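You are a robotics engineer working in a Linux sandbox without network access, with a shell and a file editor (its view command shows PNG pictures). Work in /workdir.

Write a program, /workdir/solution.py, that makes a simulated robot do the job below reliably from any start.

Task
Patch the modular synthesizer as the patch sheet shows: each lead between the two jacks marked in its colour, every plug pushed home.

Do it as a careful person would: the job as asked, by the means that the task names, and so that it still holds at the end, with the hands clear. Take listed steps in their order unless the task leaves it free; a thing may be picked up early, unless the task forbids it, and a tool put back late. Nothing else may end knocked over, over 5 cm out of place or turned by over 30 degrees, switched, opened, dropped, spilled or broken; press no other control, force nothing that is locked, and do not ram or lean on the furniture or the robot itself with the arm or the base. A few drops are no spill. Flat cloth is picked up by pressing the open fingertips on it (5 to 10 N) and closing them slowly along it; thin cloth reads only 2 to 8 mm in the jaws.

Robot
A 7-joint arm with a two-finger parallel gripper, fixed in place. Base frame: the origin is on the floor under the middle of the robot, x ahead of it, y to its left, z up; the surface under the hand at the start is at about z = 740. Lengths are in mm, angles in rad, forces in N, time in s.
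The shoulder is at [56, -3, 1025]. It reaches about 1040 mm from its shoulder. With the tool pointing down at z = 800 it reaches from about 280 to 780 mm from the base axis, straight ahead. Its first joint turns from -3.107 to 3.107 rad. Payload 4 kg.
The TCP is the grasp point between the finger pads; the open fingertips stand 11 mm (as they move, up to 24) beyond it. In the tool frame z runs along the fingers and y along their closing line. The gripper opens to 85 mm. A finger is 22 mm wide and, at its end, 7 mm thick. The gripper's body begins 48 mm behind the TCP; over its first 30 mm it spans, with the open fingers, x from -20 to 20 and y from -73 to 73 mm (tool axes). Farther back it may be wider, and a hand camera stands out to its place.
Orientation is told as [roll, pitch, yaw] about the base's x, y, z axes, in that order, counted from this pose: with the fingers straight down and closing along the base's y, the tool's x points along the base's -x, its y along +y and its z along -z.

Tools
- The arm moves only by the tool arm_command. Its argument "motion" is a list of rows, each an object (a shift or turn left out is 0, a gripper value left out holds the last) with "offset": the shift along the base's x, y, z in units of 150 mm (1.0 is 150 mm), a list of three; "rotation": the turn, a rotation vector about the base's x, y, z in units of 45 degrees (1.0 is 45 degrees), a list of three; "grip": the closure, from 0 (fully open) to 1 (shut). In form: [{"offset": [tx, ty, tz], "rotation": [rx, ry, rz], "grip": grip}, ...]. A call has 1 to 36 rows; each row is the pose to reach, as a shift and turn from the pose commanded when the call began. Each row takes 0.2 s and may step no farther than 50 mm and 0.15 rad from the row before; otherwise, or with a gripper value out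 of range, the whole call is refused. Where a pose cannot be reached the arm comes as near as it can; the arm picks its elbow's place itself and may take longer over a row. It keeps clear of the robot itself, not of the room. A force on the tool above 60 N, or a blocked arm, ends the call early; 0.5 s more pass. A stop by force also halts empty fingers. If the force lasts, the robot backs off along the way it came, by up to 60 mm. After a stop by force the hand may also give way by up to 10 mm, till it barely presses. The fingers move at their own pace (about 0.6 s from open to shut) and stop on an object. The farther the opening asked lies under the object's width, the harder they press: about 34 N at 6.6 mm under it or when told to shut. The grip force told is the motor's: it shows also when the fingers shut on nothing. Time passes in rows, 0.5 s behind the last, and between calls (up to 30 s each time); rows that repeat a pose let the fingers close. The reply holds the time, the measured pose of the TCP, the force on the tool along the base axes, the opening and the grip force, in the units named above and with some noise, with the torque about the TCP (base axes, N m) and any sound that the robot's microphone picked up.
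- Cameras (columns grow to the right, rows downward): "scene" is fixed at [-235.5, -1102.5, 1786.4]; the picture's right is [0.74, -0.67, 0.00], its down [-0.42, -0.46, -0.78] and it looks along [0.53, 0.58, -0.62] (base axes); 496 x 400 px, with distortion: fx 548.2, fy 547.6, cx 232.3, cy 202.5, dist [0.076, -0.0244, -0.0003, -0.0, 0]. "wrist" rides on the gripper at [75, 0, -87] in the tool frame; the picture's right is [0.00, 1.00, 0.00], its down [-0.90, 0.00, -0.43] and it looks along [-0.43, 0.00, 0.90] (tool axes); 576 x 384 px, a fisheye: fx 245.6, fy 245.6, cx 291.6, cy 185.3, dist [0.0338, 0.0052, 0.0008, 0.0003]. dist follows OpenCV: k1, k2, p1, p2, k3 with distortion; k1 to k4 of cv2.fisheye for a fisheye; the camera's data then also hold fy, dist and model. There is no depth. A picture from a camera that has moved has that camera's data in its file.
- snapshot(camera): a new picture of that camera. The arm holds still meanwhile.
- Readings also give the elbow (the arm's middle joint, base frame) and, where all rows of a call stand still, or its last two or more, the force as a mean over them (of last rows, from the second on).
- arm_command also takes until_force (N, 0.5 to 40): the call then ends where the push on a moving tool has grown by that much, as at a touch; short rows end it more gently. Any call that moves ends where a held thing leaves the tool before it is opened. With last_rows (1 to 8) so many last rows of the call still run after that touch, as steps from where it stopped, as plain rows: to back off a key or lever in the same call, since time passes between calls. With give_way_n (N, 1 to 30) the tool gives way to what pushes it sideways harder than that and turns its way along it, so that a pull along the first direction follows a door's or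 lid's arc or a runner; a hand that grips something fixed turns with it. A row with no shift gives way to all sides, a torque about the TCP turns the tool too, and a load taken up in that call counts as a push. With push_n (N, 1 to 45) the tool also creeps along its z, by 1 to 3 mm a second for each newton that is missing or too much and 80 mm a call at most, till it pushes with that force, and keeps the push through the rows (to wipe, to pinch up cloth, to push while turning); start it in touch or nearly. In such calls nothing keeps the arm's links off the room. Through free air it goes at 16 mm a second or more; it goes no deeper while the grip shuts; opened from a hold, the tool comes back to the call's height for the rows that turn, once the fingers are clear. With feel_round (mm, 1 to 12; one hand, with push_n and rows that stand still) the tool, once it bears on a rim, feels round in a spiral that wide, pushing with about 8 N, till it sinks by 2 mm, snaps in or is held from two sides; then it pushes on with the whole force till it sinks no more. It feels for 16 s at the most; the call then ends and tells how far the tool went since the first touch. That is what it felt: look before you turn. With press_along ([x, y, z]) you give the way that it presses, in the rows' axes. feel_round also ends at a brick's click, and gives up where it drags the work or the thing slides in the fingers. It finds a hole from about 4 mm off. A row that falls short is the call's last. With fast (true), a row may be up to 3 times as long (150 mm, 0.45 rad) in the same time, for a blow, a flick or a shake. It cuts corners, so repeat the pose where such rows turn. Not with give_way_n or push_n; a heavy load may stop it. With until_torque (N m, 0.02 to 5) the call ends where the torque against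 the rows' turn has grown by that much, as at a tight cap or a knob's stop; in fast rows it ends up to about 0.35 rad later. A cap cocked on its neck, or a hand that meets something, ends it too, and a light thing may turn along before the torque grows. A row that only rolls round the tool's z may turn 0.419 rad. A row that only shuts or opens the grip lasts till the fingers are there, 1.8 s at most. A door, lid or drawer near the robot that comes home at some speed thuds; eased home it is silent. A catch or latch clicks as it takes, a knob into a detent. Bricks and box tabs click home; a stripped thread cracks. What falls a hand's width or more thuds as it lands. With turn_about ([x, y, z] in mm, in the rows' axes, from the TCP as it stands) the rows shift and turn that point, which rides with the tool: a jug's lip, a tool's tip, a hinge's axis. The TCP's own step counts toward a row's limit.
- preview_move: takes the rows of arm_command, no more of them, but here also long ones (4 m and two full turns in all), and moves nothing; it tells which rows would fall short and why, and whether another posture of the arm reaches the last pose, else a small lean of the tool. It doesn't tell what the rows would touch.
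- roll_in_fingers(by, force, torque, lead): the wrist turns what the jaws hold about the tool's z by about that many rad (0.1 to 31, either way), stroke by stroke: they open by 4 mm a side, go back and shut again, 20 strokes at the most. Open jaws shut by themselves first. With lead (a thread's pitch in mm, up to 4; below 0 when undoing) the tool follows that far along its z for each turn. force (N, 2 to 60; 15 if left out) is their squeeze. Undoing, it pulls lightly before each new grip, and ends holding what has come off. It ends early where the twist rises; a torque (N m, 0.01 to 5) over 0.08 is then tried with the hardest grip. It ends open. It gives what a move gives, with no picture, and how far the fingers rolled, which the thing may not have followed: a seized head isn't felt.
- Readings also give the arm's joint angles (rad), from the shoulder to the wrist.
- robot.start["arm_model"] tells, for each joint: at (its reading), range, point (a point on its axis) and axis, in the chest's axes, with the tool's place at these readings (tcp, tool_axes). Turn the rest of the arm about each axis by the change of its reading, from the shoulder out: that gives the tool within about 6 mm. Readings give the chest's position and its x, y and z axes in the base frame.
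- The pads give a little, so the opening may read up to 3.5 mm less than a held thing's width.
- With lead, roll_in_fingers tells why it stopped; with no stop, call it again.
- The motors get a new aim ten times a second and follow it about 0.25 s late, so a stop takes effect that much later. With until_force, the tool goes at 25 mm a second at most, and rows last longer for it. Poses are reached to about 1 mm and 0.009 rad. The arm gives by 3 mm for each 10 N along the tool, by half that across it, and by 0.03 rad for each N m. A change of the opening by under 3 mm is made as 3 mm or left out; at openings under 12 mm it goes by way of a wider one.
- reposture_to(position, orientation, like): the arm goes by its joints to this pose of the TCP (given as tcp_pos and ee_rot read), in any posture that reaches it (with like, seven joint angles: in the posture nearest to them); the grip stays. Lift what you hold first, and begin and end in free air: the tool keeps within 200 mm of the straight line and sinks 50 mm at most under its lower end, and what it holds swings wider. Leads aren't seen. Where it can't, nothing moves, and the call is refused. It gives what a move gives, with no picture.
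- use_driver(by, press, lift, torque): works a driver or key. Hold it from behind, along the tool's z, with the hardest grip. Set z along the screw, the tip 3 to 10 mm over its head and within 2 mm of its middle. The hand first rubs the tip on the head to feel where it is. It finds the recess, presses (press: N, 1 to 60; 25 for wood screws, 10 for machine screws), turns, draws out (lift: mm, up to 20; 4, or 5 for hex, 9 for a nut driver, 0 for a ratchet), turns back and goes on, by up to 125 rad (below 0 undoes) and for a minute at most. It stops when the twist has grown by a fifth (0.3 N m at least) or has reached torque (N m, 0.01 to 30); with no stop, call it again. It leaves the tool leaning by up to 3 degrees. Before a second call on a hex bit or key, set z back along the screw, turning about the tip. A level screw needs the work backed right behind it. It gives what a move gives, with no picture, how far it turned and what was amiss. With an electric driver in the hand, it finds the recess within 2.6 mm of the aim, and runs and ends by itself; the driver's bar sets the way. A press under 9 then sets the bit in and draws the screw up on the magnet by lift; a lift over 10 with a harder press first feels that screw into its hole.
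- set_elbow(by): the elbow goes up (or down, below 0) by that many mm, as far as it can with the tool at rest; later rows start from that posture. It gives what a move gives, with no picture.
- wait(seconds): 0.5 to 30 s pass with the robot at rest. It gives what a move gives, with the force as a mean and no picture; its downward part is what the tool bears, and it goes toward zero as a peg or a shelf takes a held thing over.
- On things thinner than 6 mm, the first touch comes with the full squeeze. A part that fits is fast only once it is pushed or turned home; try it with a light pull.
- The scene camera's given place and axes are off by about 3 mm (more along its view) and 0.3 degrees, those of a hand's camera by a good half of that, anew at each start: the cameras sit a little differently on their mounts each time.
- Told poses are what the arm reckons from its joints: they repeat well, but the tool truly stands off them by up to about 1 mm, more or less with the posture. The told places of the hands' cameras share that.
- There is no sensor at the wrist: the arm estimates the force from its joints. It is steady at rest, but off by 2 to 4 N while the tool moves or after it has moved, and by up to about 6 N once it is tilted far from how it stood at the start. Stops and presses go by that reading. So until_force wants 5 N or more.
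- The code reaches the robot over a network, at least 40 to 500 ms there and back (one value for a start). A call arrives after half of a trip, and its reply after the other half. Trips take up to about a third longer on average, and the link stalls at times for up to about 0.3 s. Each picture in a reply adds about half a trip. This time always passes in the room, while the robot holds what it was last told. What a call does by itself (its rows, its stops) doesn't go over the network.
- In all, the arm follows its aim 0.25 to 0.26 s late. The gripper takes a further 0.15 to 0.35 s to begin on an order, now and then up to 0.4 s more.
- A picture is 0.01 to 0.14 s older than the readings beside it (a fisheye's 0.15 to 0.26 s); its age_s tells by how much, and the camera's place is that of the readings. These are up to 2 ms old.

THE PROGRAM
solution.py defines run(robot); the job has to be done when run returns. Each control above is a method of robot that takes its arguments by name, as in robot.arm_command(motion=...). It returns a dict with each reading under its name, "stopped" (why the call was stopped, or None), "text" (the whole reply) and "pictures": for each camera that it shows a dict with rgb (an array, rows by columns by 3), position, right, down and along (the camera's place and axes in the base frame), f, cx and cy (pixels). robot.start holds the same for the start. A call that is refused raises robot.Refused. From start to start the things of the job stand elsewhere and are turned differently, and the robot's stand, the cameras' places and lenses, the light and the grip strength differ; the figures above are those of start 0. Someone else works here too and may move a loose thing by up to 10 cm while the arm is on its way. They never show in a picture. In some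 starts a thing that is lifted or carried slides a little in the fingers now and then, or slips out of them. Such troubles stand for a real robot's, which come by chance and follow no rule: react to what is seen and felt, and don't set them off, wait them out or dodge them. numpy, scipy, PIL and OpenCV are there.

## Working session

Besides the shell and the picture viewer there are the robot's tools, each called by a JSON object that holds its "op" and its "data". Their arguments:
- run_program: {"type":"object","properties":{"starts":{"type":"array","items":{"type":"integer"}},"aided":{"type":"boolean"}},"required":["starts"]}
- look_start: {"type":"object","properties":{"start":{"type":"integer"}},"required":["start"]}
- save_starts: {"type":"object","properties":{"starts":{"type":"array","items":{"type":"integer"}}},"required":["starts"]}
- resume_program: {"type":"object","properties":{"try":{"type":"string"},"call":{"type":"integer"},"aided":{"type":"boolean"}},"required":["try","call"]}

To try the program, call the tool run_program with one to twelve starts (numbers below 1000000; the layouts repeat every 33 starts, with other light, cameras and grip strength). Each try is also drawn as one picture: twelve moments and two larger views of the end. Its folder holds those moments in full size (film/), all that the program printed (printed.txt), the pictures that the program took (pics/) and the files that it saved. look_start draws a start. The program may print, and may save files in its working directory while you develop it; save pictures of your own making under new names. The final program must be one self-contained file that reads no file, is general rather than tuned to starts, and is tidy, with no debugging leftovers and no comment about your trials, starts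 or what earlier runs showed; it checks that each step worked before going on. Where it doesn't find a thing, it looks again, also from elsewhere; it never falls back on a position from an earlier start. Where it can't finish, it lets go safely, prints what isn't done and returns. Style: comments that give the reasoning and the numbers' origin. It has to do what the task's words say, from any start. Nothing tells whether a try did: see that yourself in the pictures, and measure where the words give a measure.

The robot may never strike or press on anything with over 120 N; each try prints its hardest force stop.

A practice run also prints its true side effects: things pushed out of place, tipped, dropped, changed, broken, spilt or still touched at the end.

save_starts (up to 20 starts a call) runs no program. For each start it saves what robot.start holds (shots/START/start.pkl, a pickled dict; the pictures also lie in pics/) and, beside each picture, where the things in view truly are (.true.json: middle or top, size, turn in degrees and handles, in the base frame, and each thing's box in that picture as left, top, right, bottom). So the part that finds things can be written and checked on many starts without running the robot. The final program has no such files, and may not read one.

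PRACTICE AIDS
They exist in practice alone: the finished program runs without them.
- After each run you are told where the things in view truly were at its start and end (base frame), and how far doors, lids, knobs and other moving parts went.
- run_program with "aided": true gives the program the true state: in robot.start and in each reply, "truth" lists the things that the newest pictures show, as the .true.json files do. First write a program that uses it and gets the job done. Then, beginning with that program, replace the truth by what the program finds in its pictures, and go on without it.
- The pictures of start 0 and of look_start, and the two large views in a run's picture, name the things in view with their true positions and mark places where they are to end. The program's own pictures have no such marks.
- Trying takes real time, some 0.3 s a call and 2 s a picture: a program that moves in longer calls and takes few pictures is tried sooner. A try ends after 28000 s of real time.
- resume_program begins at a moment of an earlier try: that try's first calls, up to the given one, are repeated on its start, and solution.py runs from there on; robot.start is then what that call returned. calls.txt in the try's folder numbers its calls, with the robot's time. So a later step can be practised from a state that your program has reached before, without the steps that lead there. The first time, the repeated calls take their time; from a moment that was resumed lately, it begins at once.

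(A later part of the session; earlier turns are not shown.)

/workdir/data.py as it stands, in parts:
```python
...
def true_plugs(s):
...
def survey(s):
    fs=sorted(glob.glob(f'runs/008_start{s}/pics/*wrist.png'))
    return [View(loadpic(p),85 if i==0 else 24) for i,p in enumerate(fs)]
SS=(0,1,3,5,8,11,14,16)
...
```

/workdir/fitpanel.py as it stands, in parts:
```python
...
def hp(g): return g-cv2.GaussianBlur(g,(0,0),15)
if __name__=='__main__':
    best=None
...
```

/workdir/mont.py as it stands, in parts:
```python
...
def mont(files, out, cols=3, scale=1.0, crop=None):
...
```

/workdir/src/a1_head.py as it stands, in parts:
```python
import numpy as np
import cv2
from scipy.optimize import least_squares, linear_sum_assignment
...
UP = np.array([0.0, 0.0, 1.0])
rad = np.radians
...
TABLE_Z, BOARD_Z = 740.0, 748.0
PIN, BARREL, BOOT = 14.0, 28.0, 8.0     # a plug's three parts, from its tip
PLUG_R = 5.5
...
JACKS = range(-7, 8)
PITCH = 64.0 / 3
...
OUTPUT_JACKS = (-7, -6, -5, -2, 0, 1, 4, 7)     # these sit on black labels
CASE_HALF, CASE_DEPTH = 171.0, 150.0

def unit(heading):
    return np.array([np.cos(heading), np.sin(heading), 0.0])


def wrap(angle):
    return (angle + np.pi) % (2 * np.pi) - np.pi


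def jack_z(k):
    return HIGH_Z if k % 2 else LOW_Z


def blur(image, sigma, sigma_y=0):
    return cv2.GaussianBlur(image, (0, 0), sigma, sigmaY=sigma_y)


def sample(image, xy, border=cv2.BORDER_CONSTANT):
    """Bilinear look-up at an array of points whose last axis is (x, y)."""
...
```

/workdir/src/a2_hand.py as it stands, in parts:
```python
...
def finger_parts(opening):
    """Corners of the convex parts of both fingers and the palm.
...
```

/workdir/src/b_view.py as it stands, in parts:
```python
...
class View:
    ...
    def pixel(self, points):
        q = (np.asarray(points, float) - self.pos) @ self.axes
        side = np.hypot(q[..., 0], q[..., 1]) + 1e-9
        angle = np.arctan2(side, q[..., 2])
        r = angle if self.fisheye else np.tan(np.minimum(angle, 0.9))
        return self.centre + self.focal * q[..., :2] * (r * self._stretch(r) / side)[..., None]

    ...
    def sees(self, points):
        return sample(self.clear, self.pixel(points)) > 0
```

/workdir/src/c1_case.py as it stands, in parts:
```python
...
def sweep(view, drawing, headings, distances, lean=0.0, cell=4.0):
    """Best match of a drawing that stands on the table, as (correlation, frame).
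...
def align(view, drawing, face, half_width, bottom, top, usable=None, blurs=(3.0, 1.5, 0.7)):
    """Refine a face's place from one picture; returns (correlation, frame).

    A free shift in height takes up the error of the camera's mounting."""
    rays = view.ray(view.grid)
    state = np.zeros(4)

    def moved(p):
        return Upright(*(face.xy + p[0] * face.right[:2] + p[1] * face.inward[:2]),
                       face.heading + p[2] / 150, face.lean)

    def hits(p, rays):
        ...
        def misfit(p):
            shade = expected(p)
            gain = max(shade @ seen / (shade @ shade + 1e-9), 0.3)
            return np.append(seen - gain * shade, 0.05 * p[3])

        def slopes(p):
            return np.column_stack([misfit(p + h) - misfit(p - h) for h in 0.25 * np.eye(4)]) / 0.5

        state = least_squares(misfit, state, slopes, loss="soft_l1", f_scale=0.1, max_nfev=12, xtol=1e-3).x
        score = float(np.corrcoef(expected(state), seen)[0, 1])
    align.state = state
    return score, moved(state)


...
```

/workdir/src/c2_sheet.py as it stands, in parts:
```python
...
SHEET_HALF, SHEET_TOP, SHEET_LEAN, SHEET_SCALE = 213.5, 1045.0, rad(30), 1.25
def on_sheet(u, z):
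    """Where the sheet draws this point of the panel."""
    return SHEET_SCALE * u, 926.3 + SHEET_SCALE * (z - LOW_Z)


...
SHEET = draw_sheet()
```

View /workdir/v/s.png

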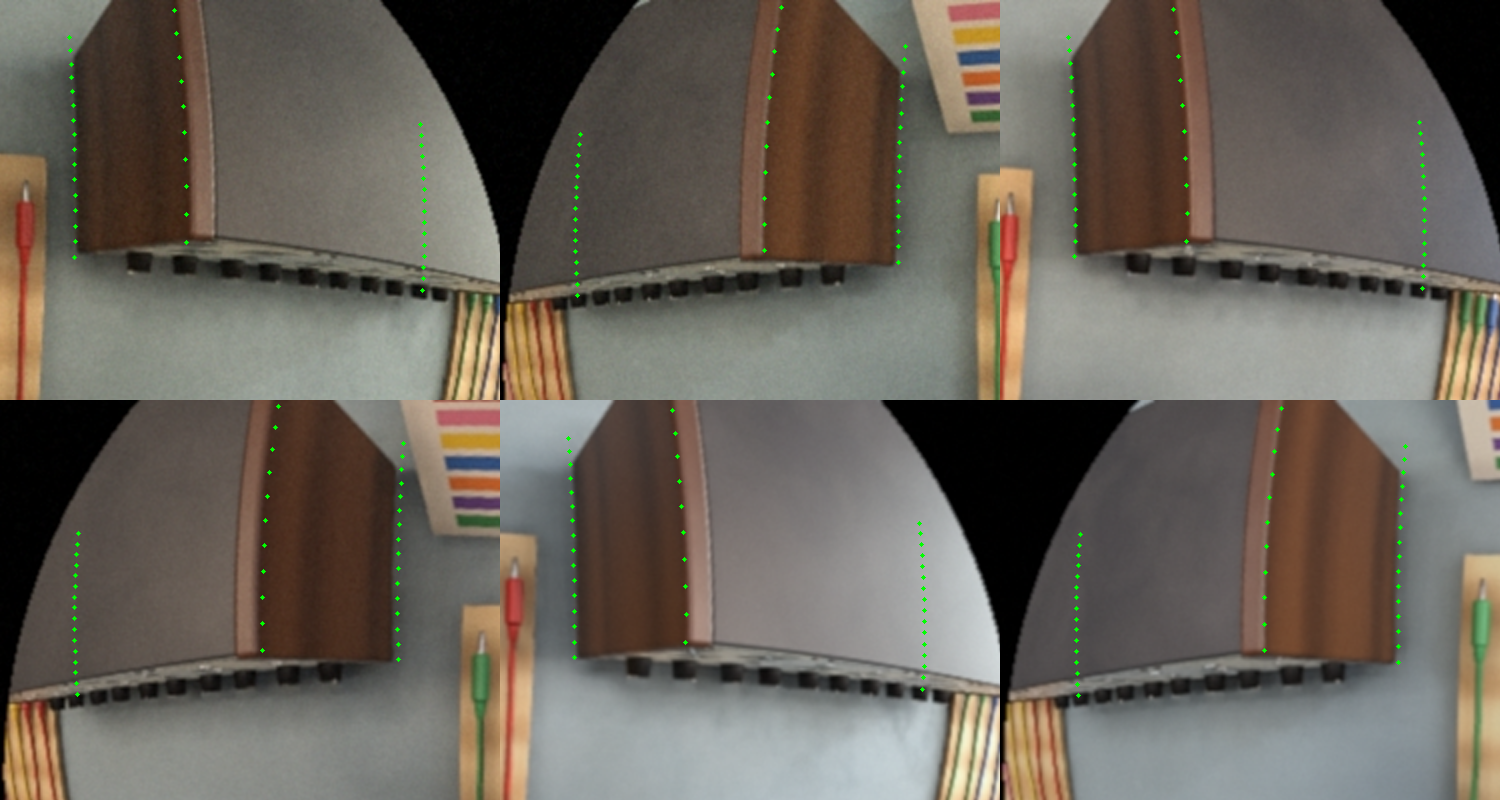

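```bash
cd /workdir; python3 - <<'E'
import re
def sub(path,a,b):
    s=open(path).read(); assert s.count(a)==1,(path,a,s.count(a)); open(path,'w').write(s.replace(a,b))
sub('src/a1_head.py','171.0, 150.0','171.0, 130.0')
sub('src/a1_head.py','import numpy as np\n','from functools import lru_cache\nfrom itertools import combinations, permutations, product\n\nimport numpy as np\n')
sub('src/c1_case.py','''    A free shift in height takes up the error of the camera's mounting."""''','''    For the distant scene camera, a free shift in height takes up the error of its mounting."""''')
sub('src/c1_case.py','0.05 * p[3])','(5.0 if view.fisheye else 0.05) * p[3])')
sub('src/c1_case.py','    align.state = state\n','')
open('src/a2_hand.py','a').write('''@lru_cache(maxsize=None)
def hand_cloud(opening):
    """Points on and in the whole hand, for clearance checks."""
    def box(*spans):
        return np.array(list(product(*spans)), float)

    def drum(radius, ends):
        return np.array([radius * unit(angle) + z * UP for angle in rad(np.arange(0, 360, 45)) for z in ends])

    # Camera, its bracket, the module above it, the plug box opposite, palm and wrist.
    parts = finger_parts(opening) + [
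        box((58, 100), (-16, 16), (-120, -80)), box((30, 75), (-12, 12), (-125, -100)),
        box((30, 75), (-47, 47), (-175, -138)), box((-58, -35), (-20, 20), (-150, -105)),
        drum(42, (-76, -135)), drum(50, (-135, -210))]
    steps = np.linspace(0, 1, 6)[:, None]
    points = np.concatenate([a + steps * (b - a) for part in parts for a, b in combinations(part, 2)])
    return points[np.unique((points / 3).round(), axis=0, return_index=True)[1]]


''')
open('src/b2_colour.py','w').write('''# Tints are (log R/G, log B/G), measured on the things themselves in the shade.
TINTS = {"red": (1.0, -0.16), "pink": (0.54, 0.03), "yellow": (0.23, -0.95), "blue": (-0.31, 0.40),
         "orange": (0.62, -0.60), "purple": (0.37, 0.46), "green": (-0.46, -0.44)}
GREY, WOOD = np.array([0.0, -0.03]), np.array([0.25, -0.34])


def tint(rgb):
    level = np.log(rgb + 10)
    return level[..., ::2] - level[..., 1:2]


def off_colour(tints, colour):
    """Distance of tints from a lead's colour, which gloss may pale to about 60 %."""
    way = TINTS[colour] - GREY
    depth = np.clip((tints - GREY) @ way / (way @ way), 0.6, 1.4)
    return np.linalg.norm(tints - GREY - depth[..., None] * way, axis=-1)


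''')
open('src/c2_sheet.py','a').write('''def read_patch(view, sheet):
    """{jack: colour} from the sheet's dots, or None where they do not all read clearly."""
    def mean_tint(u, z):
        u, v = on_sheet(u, z)
        spot = sheet.point(u + np.array([0, 3.5, -3.5, 0, 0]), 0, v + np.array([0, 0, 0, 3.5, -3.5]))
        return tint(sample(view.rgb, view.pixel(spot))).mean(0) if view.sees(spot).all() else np.full(2, 9.0)

    paper = np.median([mean_tint(64 * module, 790) for module in range(-2, 3)], 0)
    dots = np.array([mean_tint(k * PITCH, jack_z(k)) for k in JACKS]) - paper + GREY
    ends = list(TINTS) * 2
    misfit = np.column_stack([off_colour(dots, colour) for colour in ends])
    rows, cols = linear_sum_assignment(misfit)
    read_patch.m = misfit[rows, cols]
    if (misfit[rows, cols] > np.minimum(0.25, misfit[rows].min(1) + 0.05)).any():
        return None
    return {JACKS[row]: ends[col] for row, col in zip(rows, cols)}


''')
E
mv src/b_view.py src/b1_view.py
cat > src/d1_leads.py <<'E'
# ---- Finding plugs and cables -------------------------------------------------
def plug_shape(along, across):
    """Coloured area of a plug, 0 to 1; `along` counts from the barrel's middle to the pin."""
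    def step(inside):
        return 0.5 + 0.5 * np.tanh(inside / 1.4)

    barrel = step(PLUG_R - abs(across)) * step(BARREL / 2 - abs(along))
    tail = step(np.interp(along, [-26, -14], [2, 4]) - abs(across)) * step(-along)
    return np.maximum(barrel, tail)


class Spot:
    """A place and a heading: a barrel's middle and the way of its pin, or a point of a cable."""

    def __init__(self, middle, heading):
        self.middle, self.heading = np.array(middle, float), heading

    def point(self, along, across=0.0):
        along, across = np.broadcast_arrays(along, across)
        return (self.middle + along[..., None] * unit(self.heading)
                + across[..., None] * unit(self.heading + np.pi / 2))

    def area(self, back, front, right, left):
        return self.point(*np.meshgrid(np.arange(back, front + 0.5), np.arange(right, left + 0.5)))

    def distance(self, point):
        return np.linalg.norm((self.middle - point)[:2])


class Ground:
    """A hand-camera picture laid flat at the height of the plugs, a pixel to the millimetre."""

    def __init__(self, view, centre, half, solids=(), level=BOARD_Z):
        self.view, self.corner = view, np.asarray(centre)[:2] - half
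        x, y = np.meshgrid(*2 * [np.arange(2.0 * half)])
        self.points = np.dstack([x + self.corner[0], y + self.corner[1], np.full_like(x, level + PLUG_R)])
        pixels = view.pixel(self.points)
        seen = sample(view.clear, pixels)
        for corners in solids:      # leave out what tall things hide
            sight = corners - view.pos
            scale = (level + PLUG_R - view.pos[2]) / np.minimum(sight[:, 2], -15)
            shadow = self.index(view.pos + sight * scale[:, None])
            cv2.fillConvexPoly(seen, cv2.convexHull(shadow.round().astype(np.int32)), 0)
        self.seen = seen > 0
        self.rgb = sample(blur(view.rgb, 0.7), pixels)
        tints = tint(self.rgb)
        greyish = self.seen & (np.linalg.norm(tints - GREY, axis=2) < 0.14)
        if greyish.sum() > 2000:    # the table gives the white balance
            tints -= np.median(tints[greyish], 0) - GREY

        # Unseen parts continue their surroundings. Leads are thin, so a wide
        # median gives the surface under them.
        weight = self.seen.astype(np.float32)
        around = (blur(tints * weight[..., None], 6) + 1e-4 * GREY) / (blur(weight, 6)[..., None] + 1e-4)
        tints = np.where(self.seen[..., None], tints, around).astype(np.float32)
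        surface = np.dstack([cv2.medianBlur(np.clip(128.5 + 100 * tints[..., i], 0, 255).astype(np.uint8), 31)
                             for i in (0, 1)]).astype(np.float32) / 100 - 1.28

        # Each pixel is that surface blended with one other thing; keep the likeliest shares.
        def blend(target, most):
            way = np.float32(target) - surface
            share = np.clip(((tints - surface) * way).sum(2) / ((way * way).sum(2) + 1e-6), 0, most)
            return np.minimum(share, 1.1), np.linalg.norm(tints - surface - share[..., None] * way, axis=2)

        blends = {colour: (blend(full, 1.6), blend(GREY + 0.72 * (full - GREY), 1.2))
                  for colour, full in TINTS.items()}
        least = np.min([misfit for pair in blends.values() for _, misfit in pair]
                       + [blend(GREY, 1.15)[1], blend(WOOD, 1.15)[1]], 0)
        self.share = {colour: weight * np.maximum(*(share * np.exp(-((misfit - least) / 0.05) ** 2)
                                                    for share, misfit in pair))
                      for colour, pair in blends.items()}

        # Boards: wood-like pixels, with the leads on them filled in and those beside them dropped.
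        woody = (blur(tints, 1) - GREY) @ (WOOD - GREY) > 0.4 * np.sum((WOOD - GREY) ** 2)
        leads = np.max(list(self.share.values()), 0) > 0.5
        known = (self.seen & ~leads).astype(np.float32)
        self.board = np.where(leads | ~self.seen, blur(woody * known, 5) > 0.5 * blur(known, 5), woody)
        self.board = cv2.morphologyEx(cv2.medianBlur(self.board.astype(np.uint8), 9), cv2.MORPH_OPEN,
                                      cv2.getStructuringElement(cv2.MORPH_ELLIPSE, (21, 21))).astype(np.float32)

    def index(self, points):
        return np.asarray(points)[..., :2] - self.corner

    def at(self, layer, points):
        return sample(layer, self.index(points))

    def plugs(self, colour):
        """The lying plugs of this colour, the best match first."""
        share = self.share[colour]
        blobs = blur(share, 3.5) - blur(share, 9)
        rows, cols = np.nonzero((blobs == cv2.dilate(blobs, np.ones((17, 17)))) & (blobs > 0.06))
        fits = [self._fit(share, self.points[rows[i], cols[i]]) for i in np.argsort(-blobs[rows, cols])[:12]]
        found = []
        self.notes = []
        for match, plug in sorted(fits, key=lambda fit: -fit[0]):
            # A cable alone matches up to 0.85; only a barrel also fills both flanks all along.
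            flanks = min(self.at(share, plug.area(start, start + 7, 3 * side - 1, 3 * side + 1)).mean()
                         - self.at(share, plug.area(start, start + 7, 10 * side - 1, 10 * side + 1)).mean() / 2
                         for start in (-11, -4, 4) for side in (-1, 1))
            self.notes.append((match, flanks, plug))
            if (match > 0.7 and flanks > 0.25 and all(plug.distance(other.middle) > 10 for other in found)
                    and len(self.cable(colour, plug)) > 2):
                found.append(plug)
        return found

    def _fit(self, share, near):
        along, across = np.meshgrid(np.arange(-28.0, 25), np.arange(-10.0, 11))
        shape = plug_shape(along, across).astype(np.float32)
        best, plug = -2.0, None
        for heading in rad(np.arange(0, 360, 10)):
            patch = self.at(share, Spot(near, heading).area(-40, 36, -13, 13))
            _, score, _, (col, row) = cv2.minMaxLoc(cv2.matchTemplate(patch, shape, cv2.TM_CCOEFF_NORMED))
            if score > best:
                best, plug = score, Spot(Spot(near, heading).point(col - 12.0, row - 3.0), heading)
        seen = self.at(share, plug.point(along, across)).ravel()

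        def model(p):
            return p[3] * plug_shape(along - p[0] + p[2] * across, across - p[1] - p[2] * along).ravel() + p[4]

        p = least_squares(lambda p: model(p) - seen, [0, 0, 0, seen.max(), 0], max_nfev=8).x
        match = np.sqrt(max(0.0, 1 - np.var(model(p) - seen) / (np.var(seen) + 1e-9)))
        return match, Spot(plug.point(p[0], p[1]), wrap(plug.heading + p[2]))

    def cable(self, colour, plug):
        """The plug's cable as far as it shows, a spot every 5 mm, each heading toward the plug."""
        ridge = self.share[colour]
        path, faint = [Spot(plug.point(-BARREL / 2 - BOOT), plug.heading)], 0
        turns, reach = np.linspace(-0.6, 0.6, 17), np.arange(2.0, 15)
        while len(path) < 50 and faint < 4:     # a crossing cable hides up to three spots
            last = path[-1]
            ahead = self.at(ridge, last.point(-np.outer(np.cos(turns), reach), -np.outer(np.sin(turns), reach)))
            best = np.argmax(ahead.mean(1) * (1 - 0.3 * turns ** 2))
            heading = last.heading + turns[best]
            path.append(Spot(last.middle - 5 * unit(heading), heading))
            faint = faint + 1 if ahead[best, 2:5].mean() < 0.3 else 0
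        return path[:len(path) - faint]

    def cluttered(self, points, but=None):
        """Whether a lead, other than the colour `but`, covers any real part of these points."""
        return any((self.at(share, points) > 0.6).sum() > 8 for colour, share in self.share.items() if colour != but)


E
cat > t2.py <<'E'
from data import *
def case_corners(f): return np.array([f.point(u,d,z) for u in (-176,176) for d in (18,-135) for z in (740,890)])
BGR={'red':(0,0,255),'pink':(200,150,255),'yellow':(0,220,220),'orange':(0,128,255),'green':(0,200,0),'blue':(255,80,0),'purple':(200,0,160)}
def paint(g,only=None):
    im=np.zeros(g.rgb.shape,np.float32)+60*g.board[...,None]+20*g.seen[...,None]
    for c in BGR:
        if only in (None,c): im+=(g.share[c]*np.where(g.share[c]>.6,1,.5))[...,None]*np.array(BGR[c])
    return im.clip(0,255).astype(np.uint8)
if __name__=='__main__':
  L=[]; G=[];B=[]
  for s in SS:
    P,f=true_plugs(s); V=survey(s)
    for i,cols in ((2,('red','yellow','pink')),(4,('green','blue','purple','orange'))):
        if i>=len(V): continue
        v=V[i]; t=time.time(); g=Ground(v,P[cols[1]][0][0]-50*f.inward,200,[case_corners(f)]); t1=time.time()-t
        im=paint(g)
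        for c in cols:
            fs=g.plugs(c)
            for p in fs:
                for q in g.cable(c,p): cv2.circle(im,tuple(g.index(q.middle).round().astype(int)),1,(255,255,255),-1)
            ok=[min(p.distance(q-3*unit(h)) for q,h in P[c])<8 for p in fs]
            if sum(ok)!=2 or len(ok)!=2: print(s,c,ok)
            for m,fl,p in g.notes: (G if min(p.distance(q-3*unit(h)) for q,h in P[c])<8 else B).append((round(fl,2),round(m,2),c,s))
            for p in fs:
                if g.cluttered(p.area(-15,9,8,21)) or g.cluttered(p.area(-15,9,-21,-8)) or g.cluttered(p.area(-20,14,-4,4),c): print('clutter',s,c,g.cluttered(p.area(-20,14,-4,4),c))
        if s in (3,8,16,11): L.append(im)
  print(t1,time.time()-t); print([(float(a),float(b),c,d) for a,b,c,d in sorted(G)[:6]]); print([(float(a),float(b),c,d) for a,b,c,d in sorted(B)[-8:]])
  mont(L,'v/s.png',4,1.1)
  for s in SS:
    P,f=true_plugs(s); V=survey(s)
    if len(V)<7: continue
    v=V[6]; sc,g=sweep(v,SHEET,f.heading+rad(np.arange(-30,31,3)),np.arange(330,1000,6),SHEET_LEAN)
    s2,g=align(v,SHEET,g,210,745,1040); r=read_patch(v,g); print(s,round(s2,2),r and ''.join(r.get(k,'--')[:2] for k in JACKS),read_patch.m.max().round(2))
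E
python3 t2.py
```

```text
0 yellow [np.True_, np.True_, np.False_, np.False_, np.False_]
clutter 0 yellow False
0 pink [np.True_, np.True_, np.False_]
clutter 0 green False
clutter 0 purple False
0 orange [np.True_, np.True_, np.False_, np.False_, np.False_, np.False_, np.False_]
clutter 0 orange False
1 yellow [np.True_, np.True_, np.False_]
1 pink [np.True_, np.True_, np.False_]
clutter 1 pink False
clutter 1 purple False
1 orange [np.True_, np.True_, np.False_, np.False_, np.False_, np.False_, np.False_, np.False_, np.False_, np.False_]
clutter 1 orange False
3 pink [np.True_, np.True_, np.False_, np.False_]
clutter 3 pink False
clutter 3 purple False
3 orange [np.True_, np.True_, np.False_, np.False_, np.False_, np.False_, np.False_, np.False_, np.False_]
clutter 3 orange False
clutter 3 orange False
5 purple [np.True_, np.True_, np.False_]
clutter 5 purple False
clutter 5 purple True
5 orange [np.True_, np.True_, np.False_, np.False_, np.False_, np.False_, np.False_]
8 yellow [np.True_, np.True_, np.False_]
clutter 8 yellow False
8 pink [np.True_, np.True_, np.False_]
clutter 8 green False
clutter 8 purple True
clutter 8 purple True
8 orange [np.True_, np.True_, np.False_, np.False_, np.False_, np.False_]
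clutter 8 orange False
clutter 8 orange False
11 blue [np.True_, np.True_, np.False_]
clutter 11 purple False
11 orange [np.True_, np.True_, np.False_, np.False_, np.False_, np.False_]
clutter 11 orange False
clutter 11 orange False
14 yellow [np.True_, np.True_, np.False_, np.False_]
clutter 14 yellow False
clutter 14 yellow False
16 yellow [np.True_, np.True_, np.False_, np.False_]
16 pink [np.True_, np.True_, np.False_]
clutter 16 purple False
16 orange [np.True_, np.True_, np.False_]
clutter 16 orange False
0.22021269798278809 1.5176851749420166
[(0.23000000417232513, 0.85, 'orange', 3), (0.27000001072883606, 0.85, 'orange', 3), (0.3700000047683716, 0.87, 'orange', 3), (0.3799999952316284, 0.87, 'orange', 3), (0.4099999964237213, 0.88, 'orange', 16), (0.4399999976158142, 0.88, 'orange', 16)]
[(0.7699999809265137, 0.91, 'orange', 16), (0.7699999809265137, 0.92, 'orange', 0), (0.7900000214576721, 0.91, 'blue', 5), (0.7900000214576721, 0.91, 'orange', 0), (0.800000011920929, 0.93, 'blue', 5), (0.800000011920929, 0.93, 'orange', 16), (0.8199999928474426, 0.93, 'blue', 0), (0.8299999833106995, 0.92, 'blue', 0)]
0 0.49 None 0.4
1 0.89 repiyerepiblyepuorblorgrpugr-- 0.15
3 0.89 repiyerepiblyepuorblorgrpugr-- 0.12
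5 0.88 repiyerepiblyepuorblorgrpugr-- 0.15
8 0.87 repiyerepiblyepuorblorgrpugr-- 0.06
11 0.88 repiyerepiblyepuorblorgrpugr-- 0.13
16 0.89 repiyerepiblyepuorblorgrpugr-- 0.08
```

View /workdir/v/s.png

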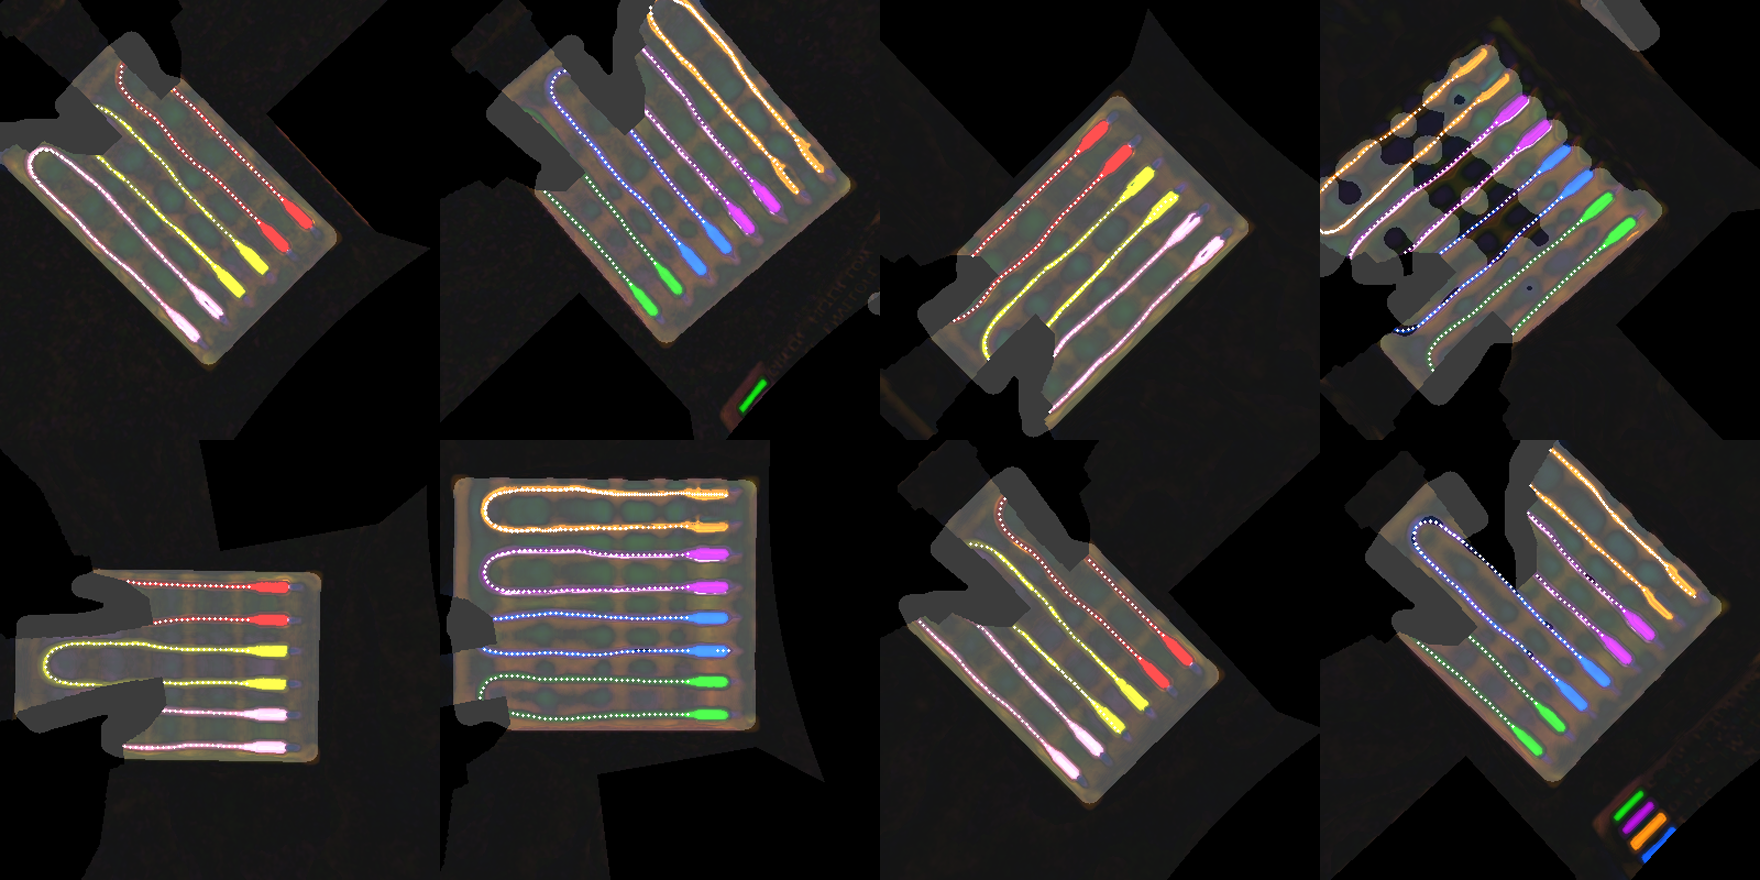

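```bash
cd /workdir; cat > ed.py <<'E'
def sub(path,a,b):
    s=open(path).read(); assert s.count(a)==1,(path,a[:60],s.count(a)); open(path,'w').write(s.replace(a,b))
def between(path,a,b,new):
    s=open(path).read(); i=s.index(a); j=s.index(b,i) if b else len(s); open(path,'w').write(s[:i]+new+s[j:])
E
python3 - <<'E'
from ed import *
F='src/d1_leads.py'
between(F,"        # Each pixel is that surface blended","    def index(",'''        # Each pixel is that surface blended with one other thing: a lead in its full
        # colour, a lead paled by gloss, or plain table or wood.
        excess = tints - surface

        def misfit(target, most):
            way = np.float32(target) - surface
            share = np.clip((excess * way).sum(2) / ((way * way).sum(2) + 1e-6), 0, most)
            return np.linalg.norm(excess - share[..., None] * way, axis=2)

        misfits = {colour: np.minimum(misfit(full, 1.6), misfit(GREY + 0.72 * (full - GREY), 1.2) + 0.02)
                   for colour, full in TINTS.items()}
        least = np.min([*misfits.values(), misfit(GREY, 1.15), misfit(WOOD, 1.15)], 0)
        strength = weight * np.linalg.norm(excess, axis=2)
        self.share = {colour: np.minimum(strength / (np.linalg.norm(np.float32(full) - surface, axis=2) + 0.01), 1)
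                      * np.exp(-((misfits[colour] - least) / 0.05) ** 2) for colour, full in TINTS.items()}

        # Boards are convex, so the hull of their wood also covers leads and glare on them.
        woody = (blur(tints, 1) - GREY) @ (WOOD - GREY) > 0.35 * np.sum((WOOD - GREY) ** 2)
        leads = np.max(list(self.share.values()), 0) > 0.55
        wood = (woody & self.seen & ~leads).astype(np.uint8)
        for step, size in ((cv2.MORPH_OPEN, 7), (cv2.MORPH_CLOSE, 17)):
            wood = cv2.morphologyEx(wood, step, cv2.getStructuringElement(cv2.MORPH_ELLIPSE, (size, size)))
        self.board = np.zeros_like(weight)
        for outline in cv2.findContours(wood, cv2.RETR_EXTERNAL, cv2.CHAIN_APPROX_SIMPLE)[0]:
            if cv2.contourArea(outline) > 1500:
                cv2.fillConvexPoly(self.board, cv2.convexHull(outline), 1)

''')
between(F,"            # A cable alone matches","    def _fit(",'''            # A cable matches nearly as well. Only a barrel fills both flanks all
            # along, and ends where its bare pin begins.
            def mean(*bounds):
                return self.at(share, plug.area(*bounds)).mean()

            core = mean(-11, 11, -3, 3)
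            flanks = min(mean(start, start + 7, 3.5 * side - 1, 3.5 * side + 1)
                         for start in (-11, -4, 4) for side in (-1, 1))
            ahead = np.median(self.at(share, plug.area(18, 27, -4, 4)).max(0))
            whole = self.at(np.float32(self.seen), plug.area(-24, 22, -4, 4)).min() > 0.5
            self.notes.append((match, flanks / core, ahead / core, core, whole, plug))
            if (match > 0.75 and whole and core > 0.3 and flanks > 0.45 * core and ahead < 0.6 * core
                    and all(plug.distance(other.middle) > 10 for other in found)
                    and len(self.cable(colour, plug)) > 2):
                found.append(plug)
        return found

''')
sub('t2.py',"for m,fl,p in g.notes: (G if min(p.distance(q-3*unit(h)) for q,h in P[c])<8 else B).append((round(fl,2),round(m,2),c,s))","for *m,p in g.notes: (G if min(p.distance(q-3*unit(h)) for q,h in P[c])<8 else B).append([*map(float,m),list(TINTS).index(c),s])")
between('t2.py',"  print(t1,","  mont(","  G=np.array(G);B=np.array(B);B=B[B[:,4]>0]; print(t1,time.time()-t); print(G.min(0),G.max(0)); print(G[np.argsort(G[:,1])[:4]]); print(G[np.argsort(-G[:,2])[:4]]); B=B[(B[:,0]>.7)&(B[:,1]>.35)&(B[:,2]<.8)&(B[:,3]>.25)]; print(B)\n")
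between('t2.py',"  for s in SS:\n    P,f=true_plugs(s); V=survey(s)\n    if len(V)<7",None,"")
E
python3 t2.py
```

```text
3 orange []
8 orange []
11 orange []
16 orange []
0.2341759204864502 1.7469522953033447
[0.82 0.18 0.03 0.53 1.   0.   0.  ] [ 0.99  1.04  0.3   1.    1.    6.   16.  ]
[[0.82 0.18 0.12 0.53 1.   4.   3.  ]
 [0.82 0.19 0.12 0.53 1.   4.   3.  ]
 [0.86 0.24 0.18 0.71 1.   4.   8.  ]
 [0.86 0.24 0.18 0.71 1.   4.   8.  ]]
[[0.98 0.88 0.3  0.83 1.   3.   5.  ]
 [0.98 0.88 0.3  0.83 1.   3.   5.  ]
 [0.99 0.82 0.26 0.86 1.   3.   0.  ]
 [0.99 0.82 0.26 0.86 1.   3.   0.  ]]
[[ 0.86  0.45  0.04  0.78  1.    6.    0.  ]
 [ 0.85  0.45  0.06  0.77  1.    6.    0.  ]
 [ 0.93  0.7   0.02  0.87  1.    3.    0.  ]
 [ 0.93  0.7   0.03  0.87  1.    3.    0.  ]
 [ 0.9   0.56  0.03  0.82  1.    5.    0.  ]
 [ 0.89  0.54  0.04  0.82  1.    5.    0.  ]
 [ 0.92  0.67  0.02  0.95  1.    4.    0.  ]
 [ 0.92  0.67  0.04  0.95  1.    4.    0.  ]
 [ 0.86  0.47  0.04  0.82  1.    6.    3.  ]
 [ 0.85  0.49  0.04  0.81  1.    6.    3.  ]
 [ 0.84  0.43  0.04  0.75  1.    6.    5.  ]
 [ 0.84  0.44  0.06  0.74  1.    6.    5.  ]
 [ 0.92  0.65  0.03  0.87  1.    3.    5.  ]
 [ 0.88  0.52  0.03  0.8   1.    5.    5.  ]
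 [ 0.88  0.53  0.03  0.8   1.    5.    5.  ]
 [ 0.91  0.61  0.02  0.9   1.    4.    5.  ]
 [ 0.91  0.61  0.03  0.9   1.    4.    5.  ]
 [ 0.89  0.51  0.03  0.82  1.    6.   16.  ]
 [ 0.89  0.55  0.05  0.84  1.    6.   16.  ]
 [ 0.92  0.62  0.02  0.88  1.    5.   16.  ]
 [ 0.92  0.63  0.02  0.88  1.    5.   16.  ]
 [ 0.93  0.67  0.01  0.92  1.    4.   16.  ]
 [ 0.91  0.66  0.02  0.91  1.    4.   16.  ]]
```

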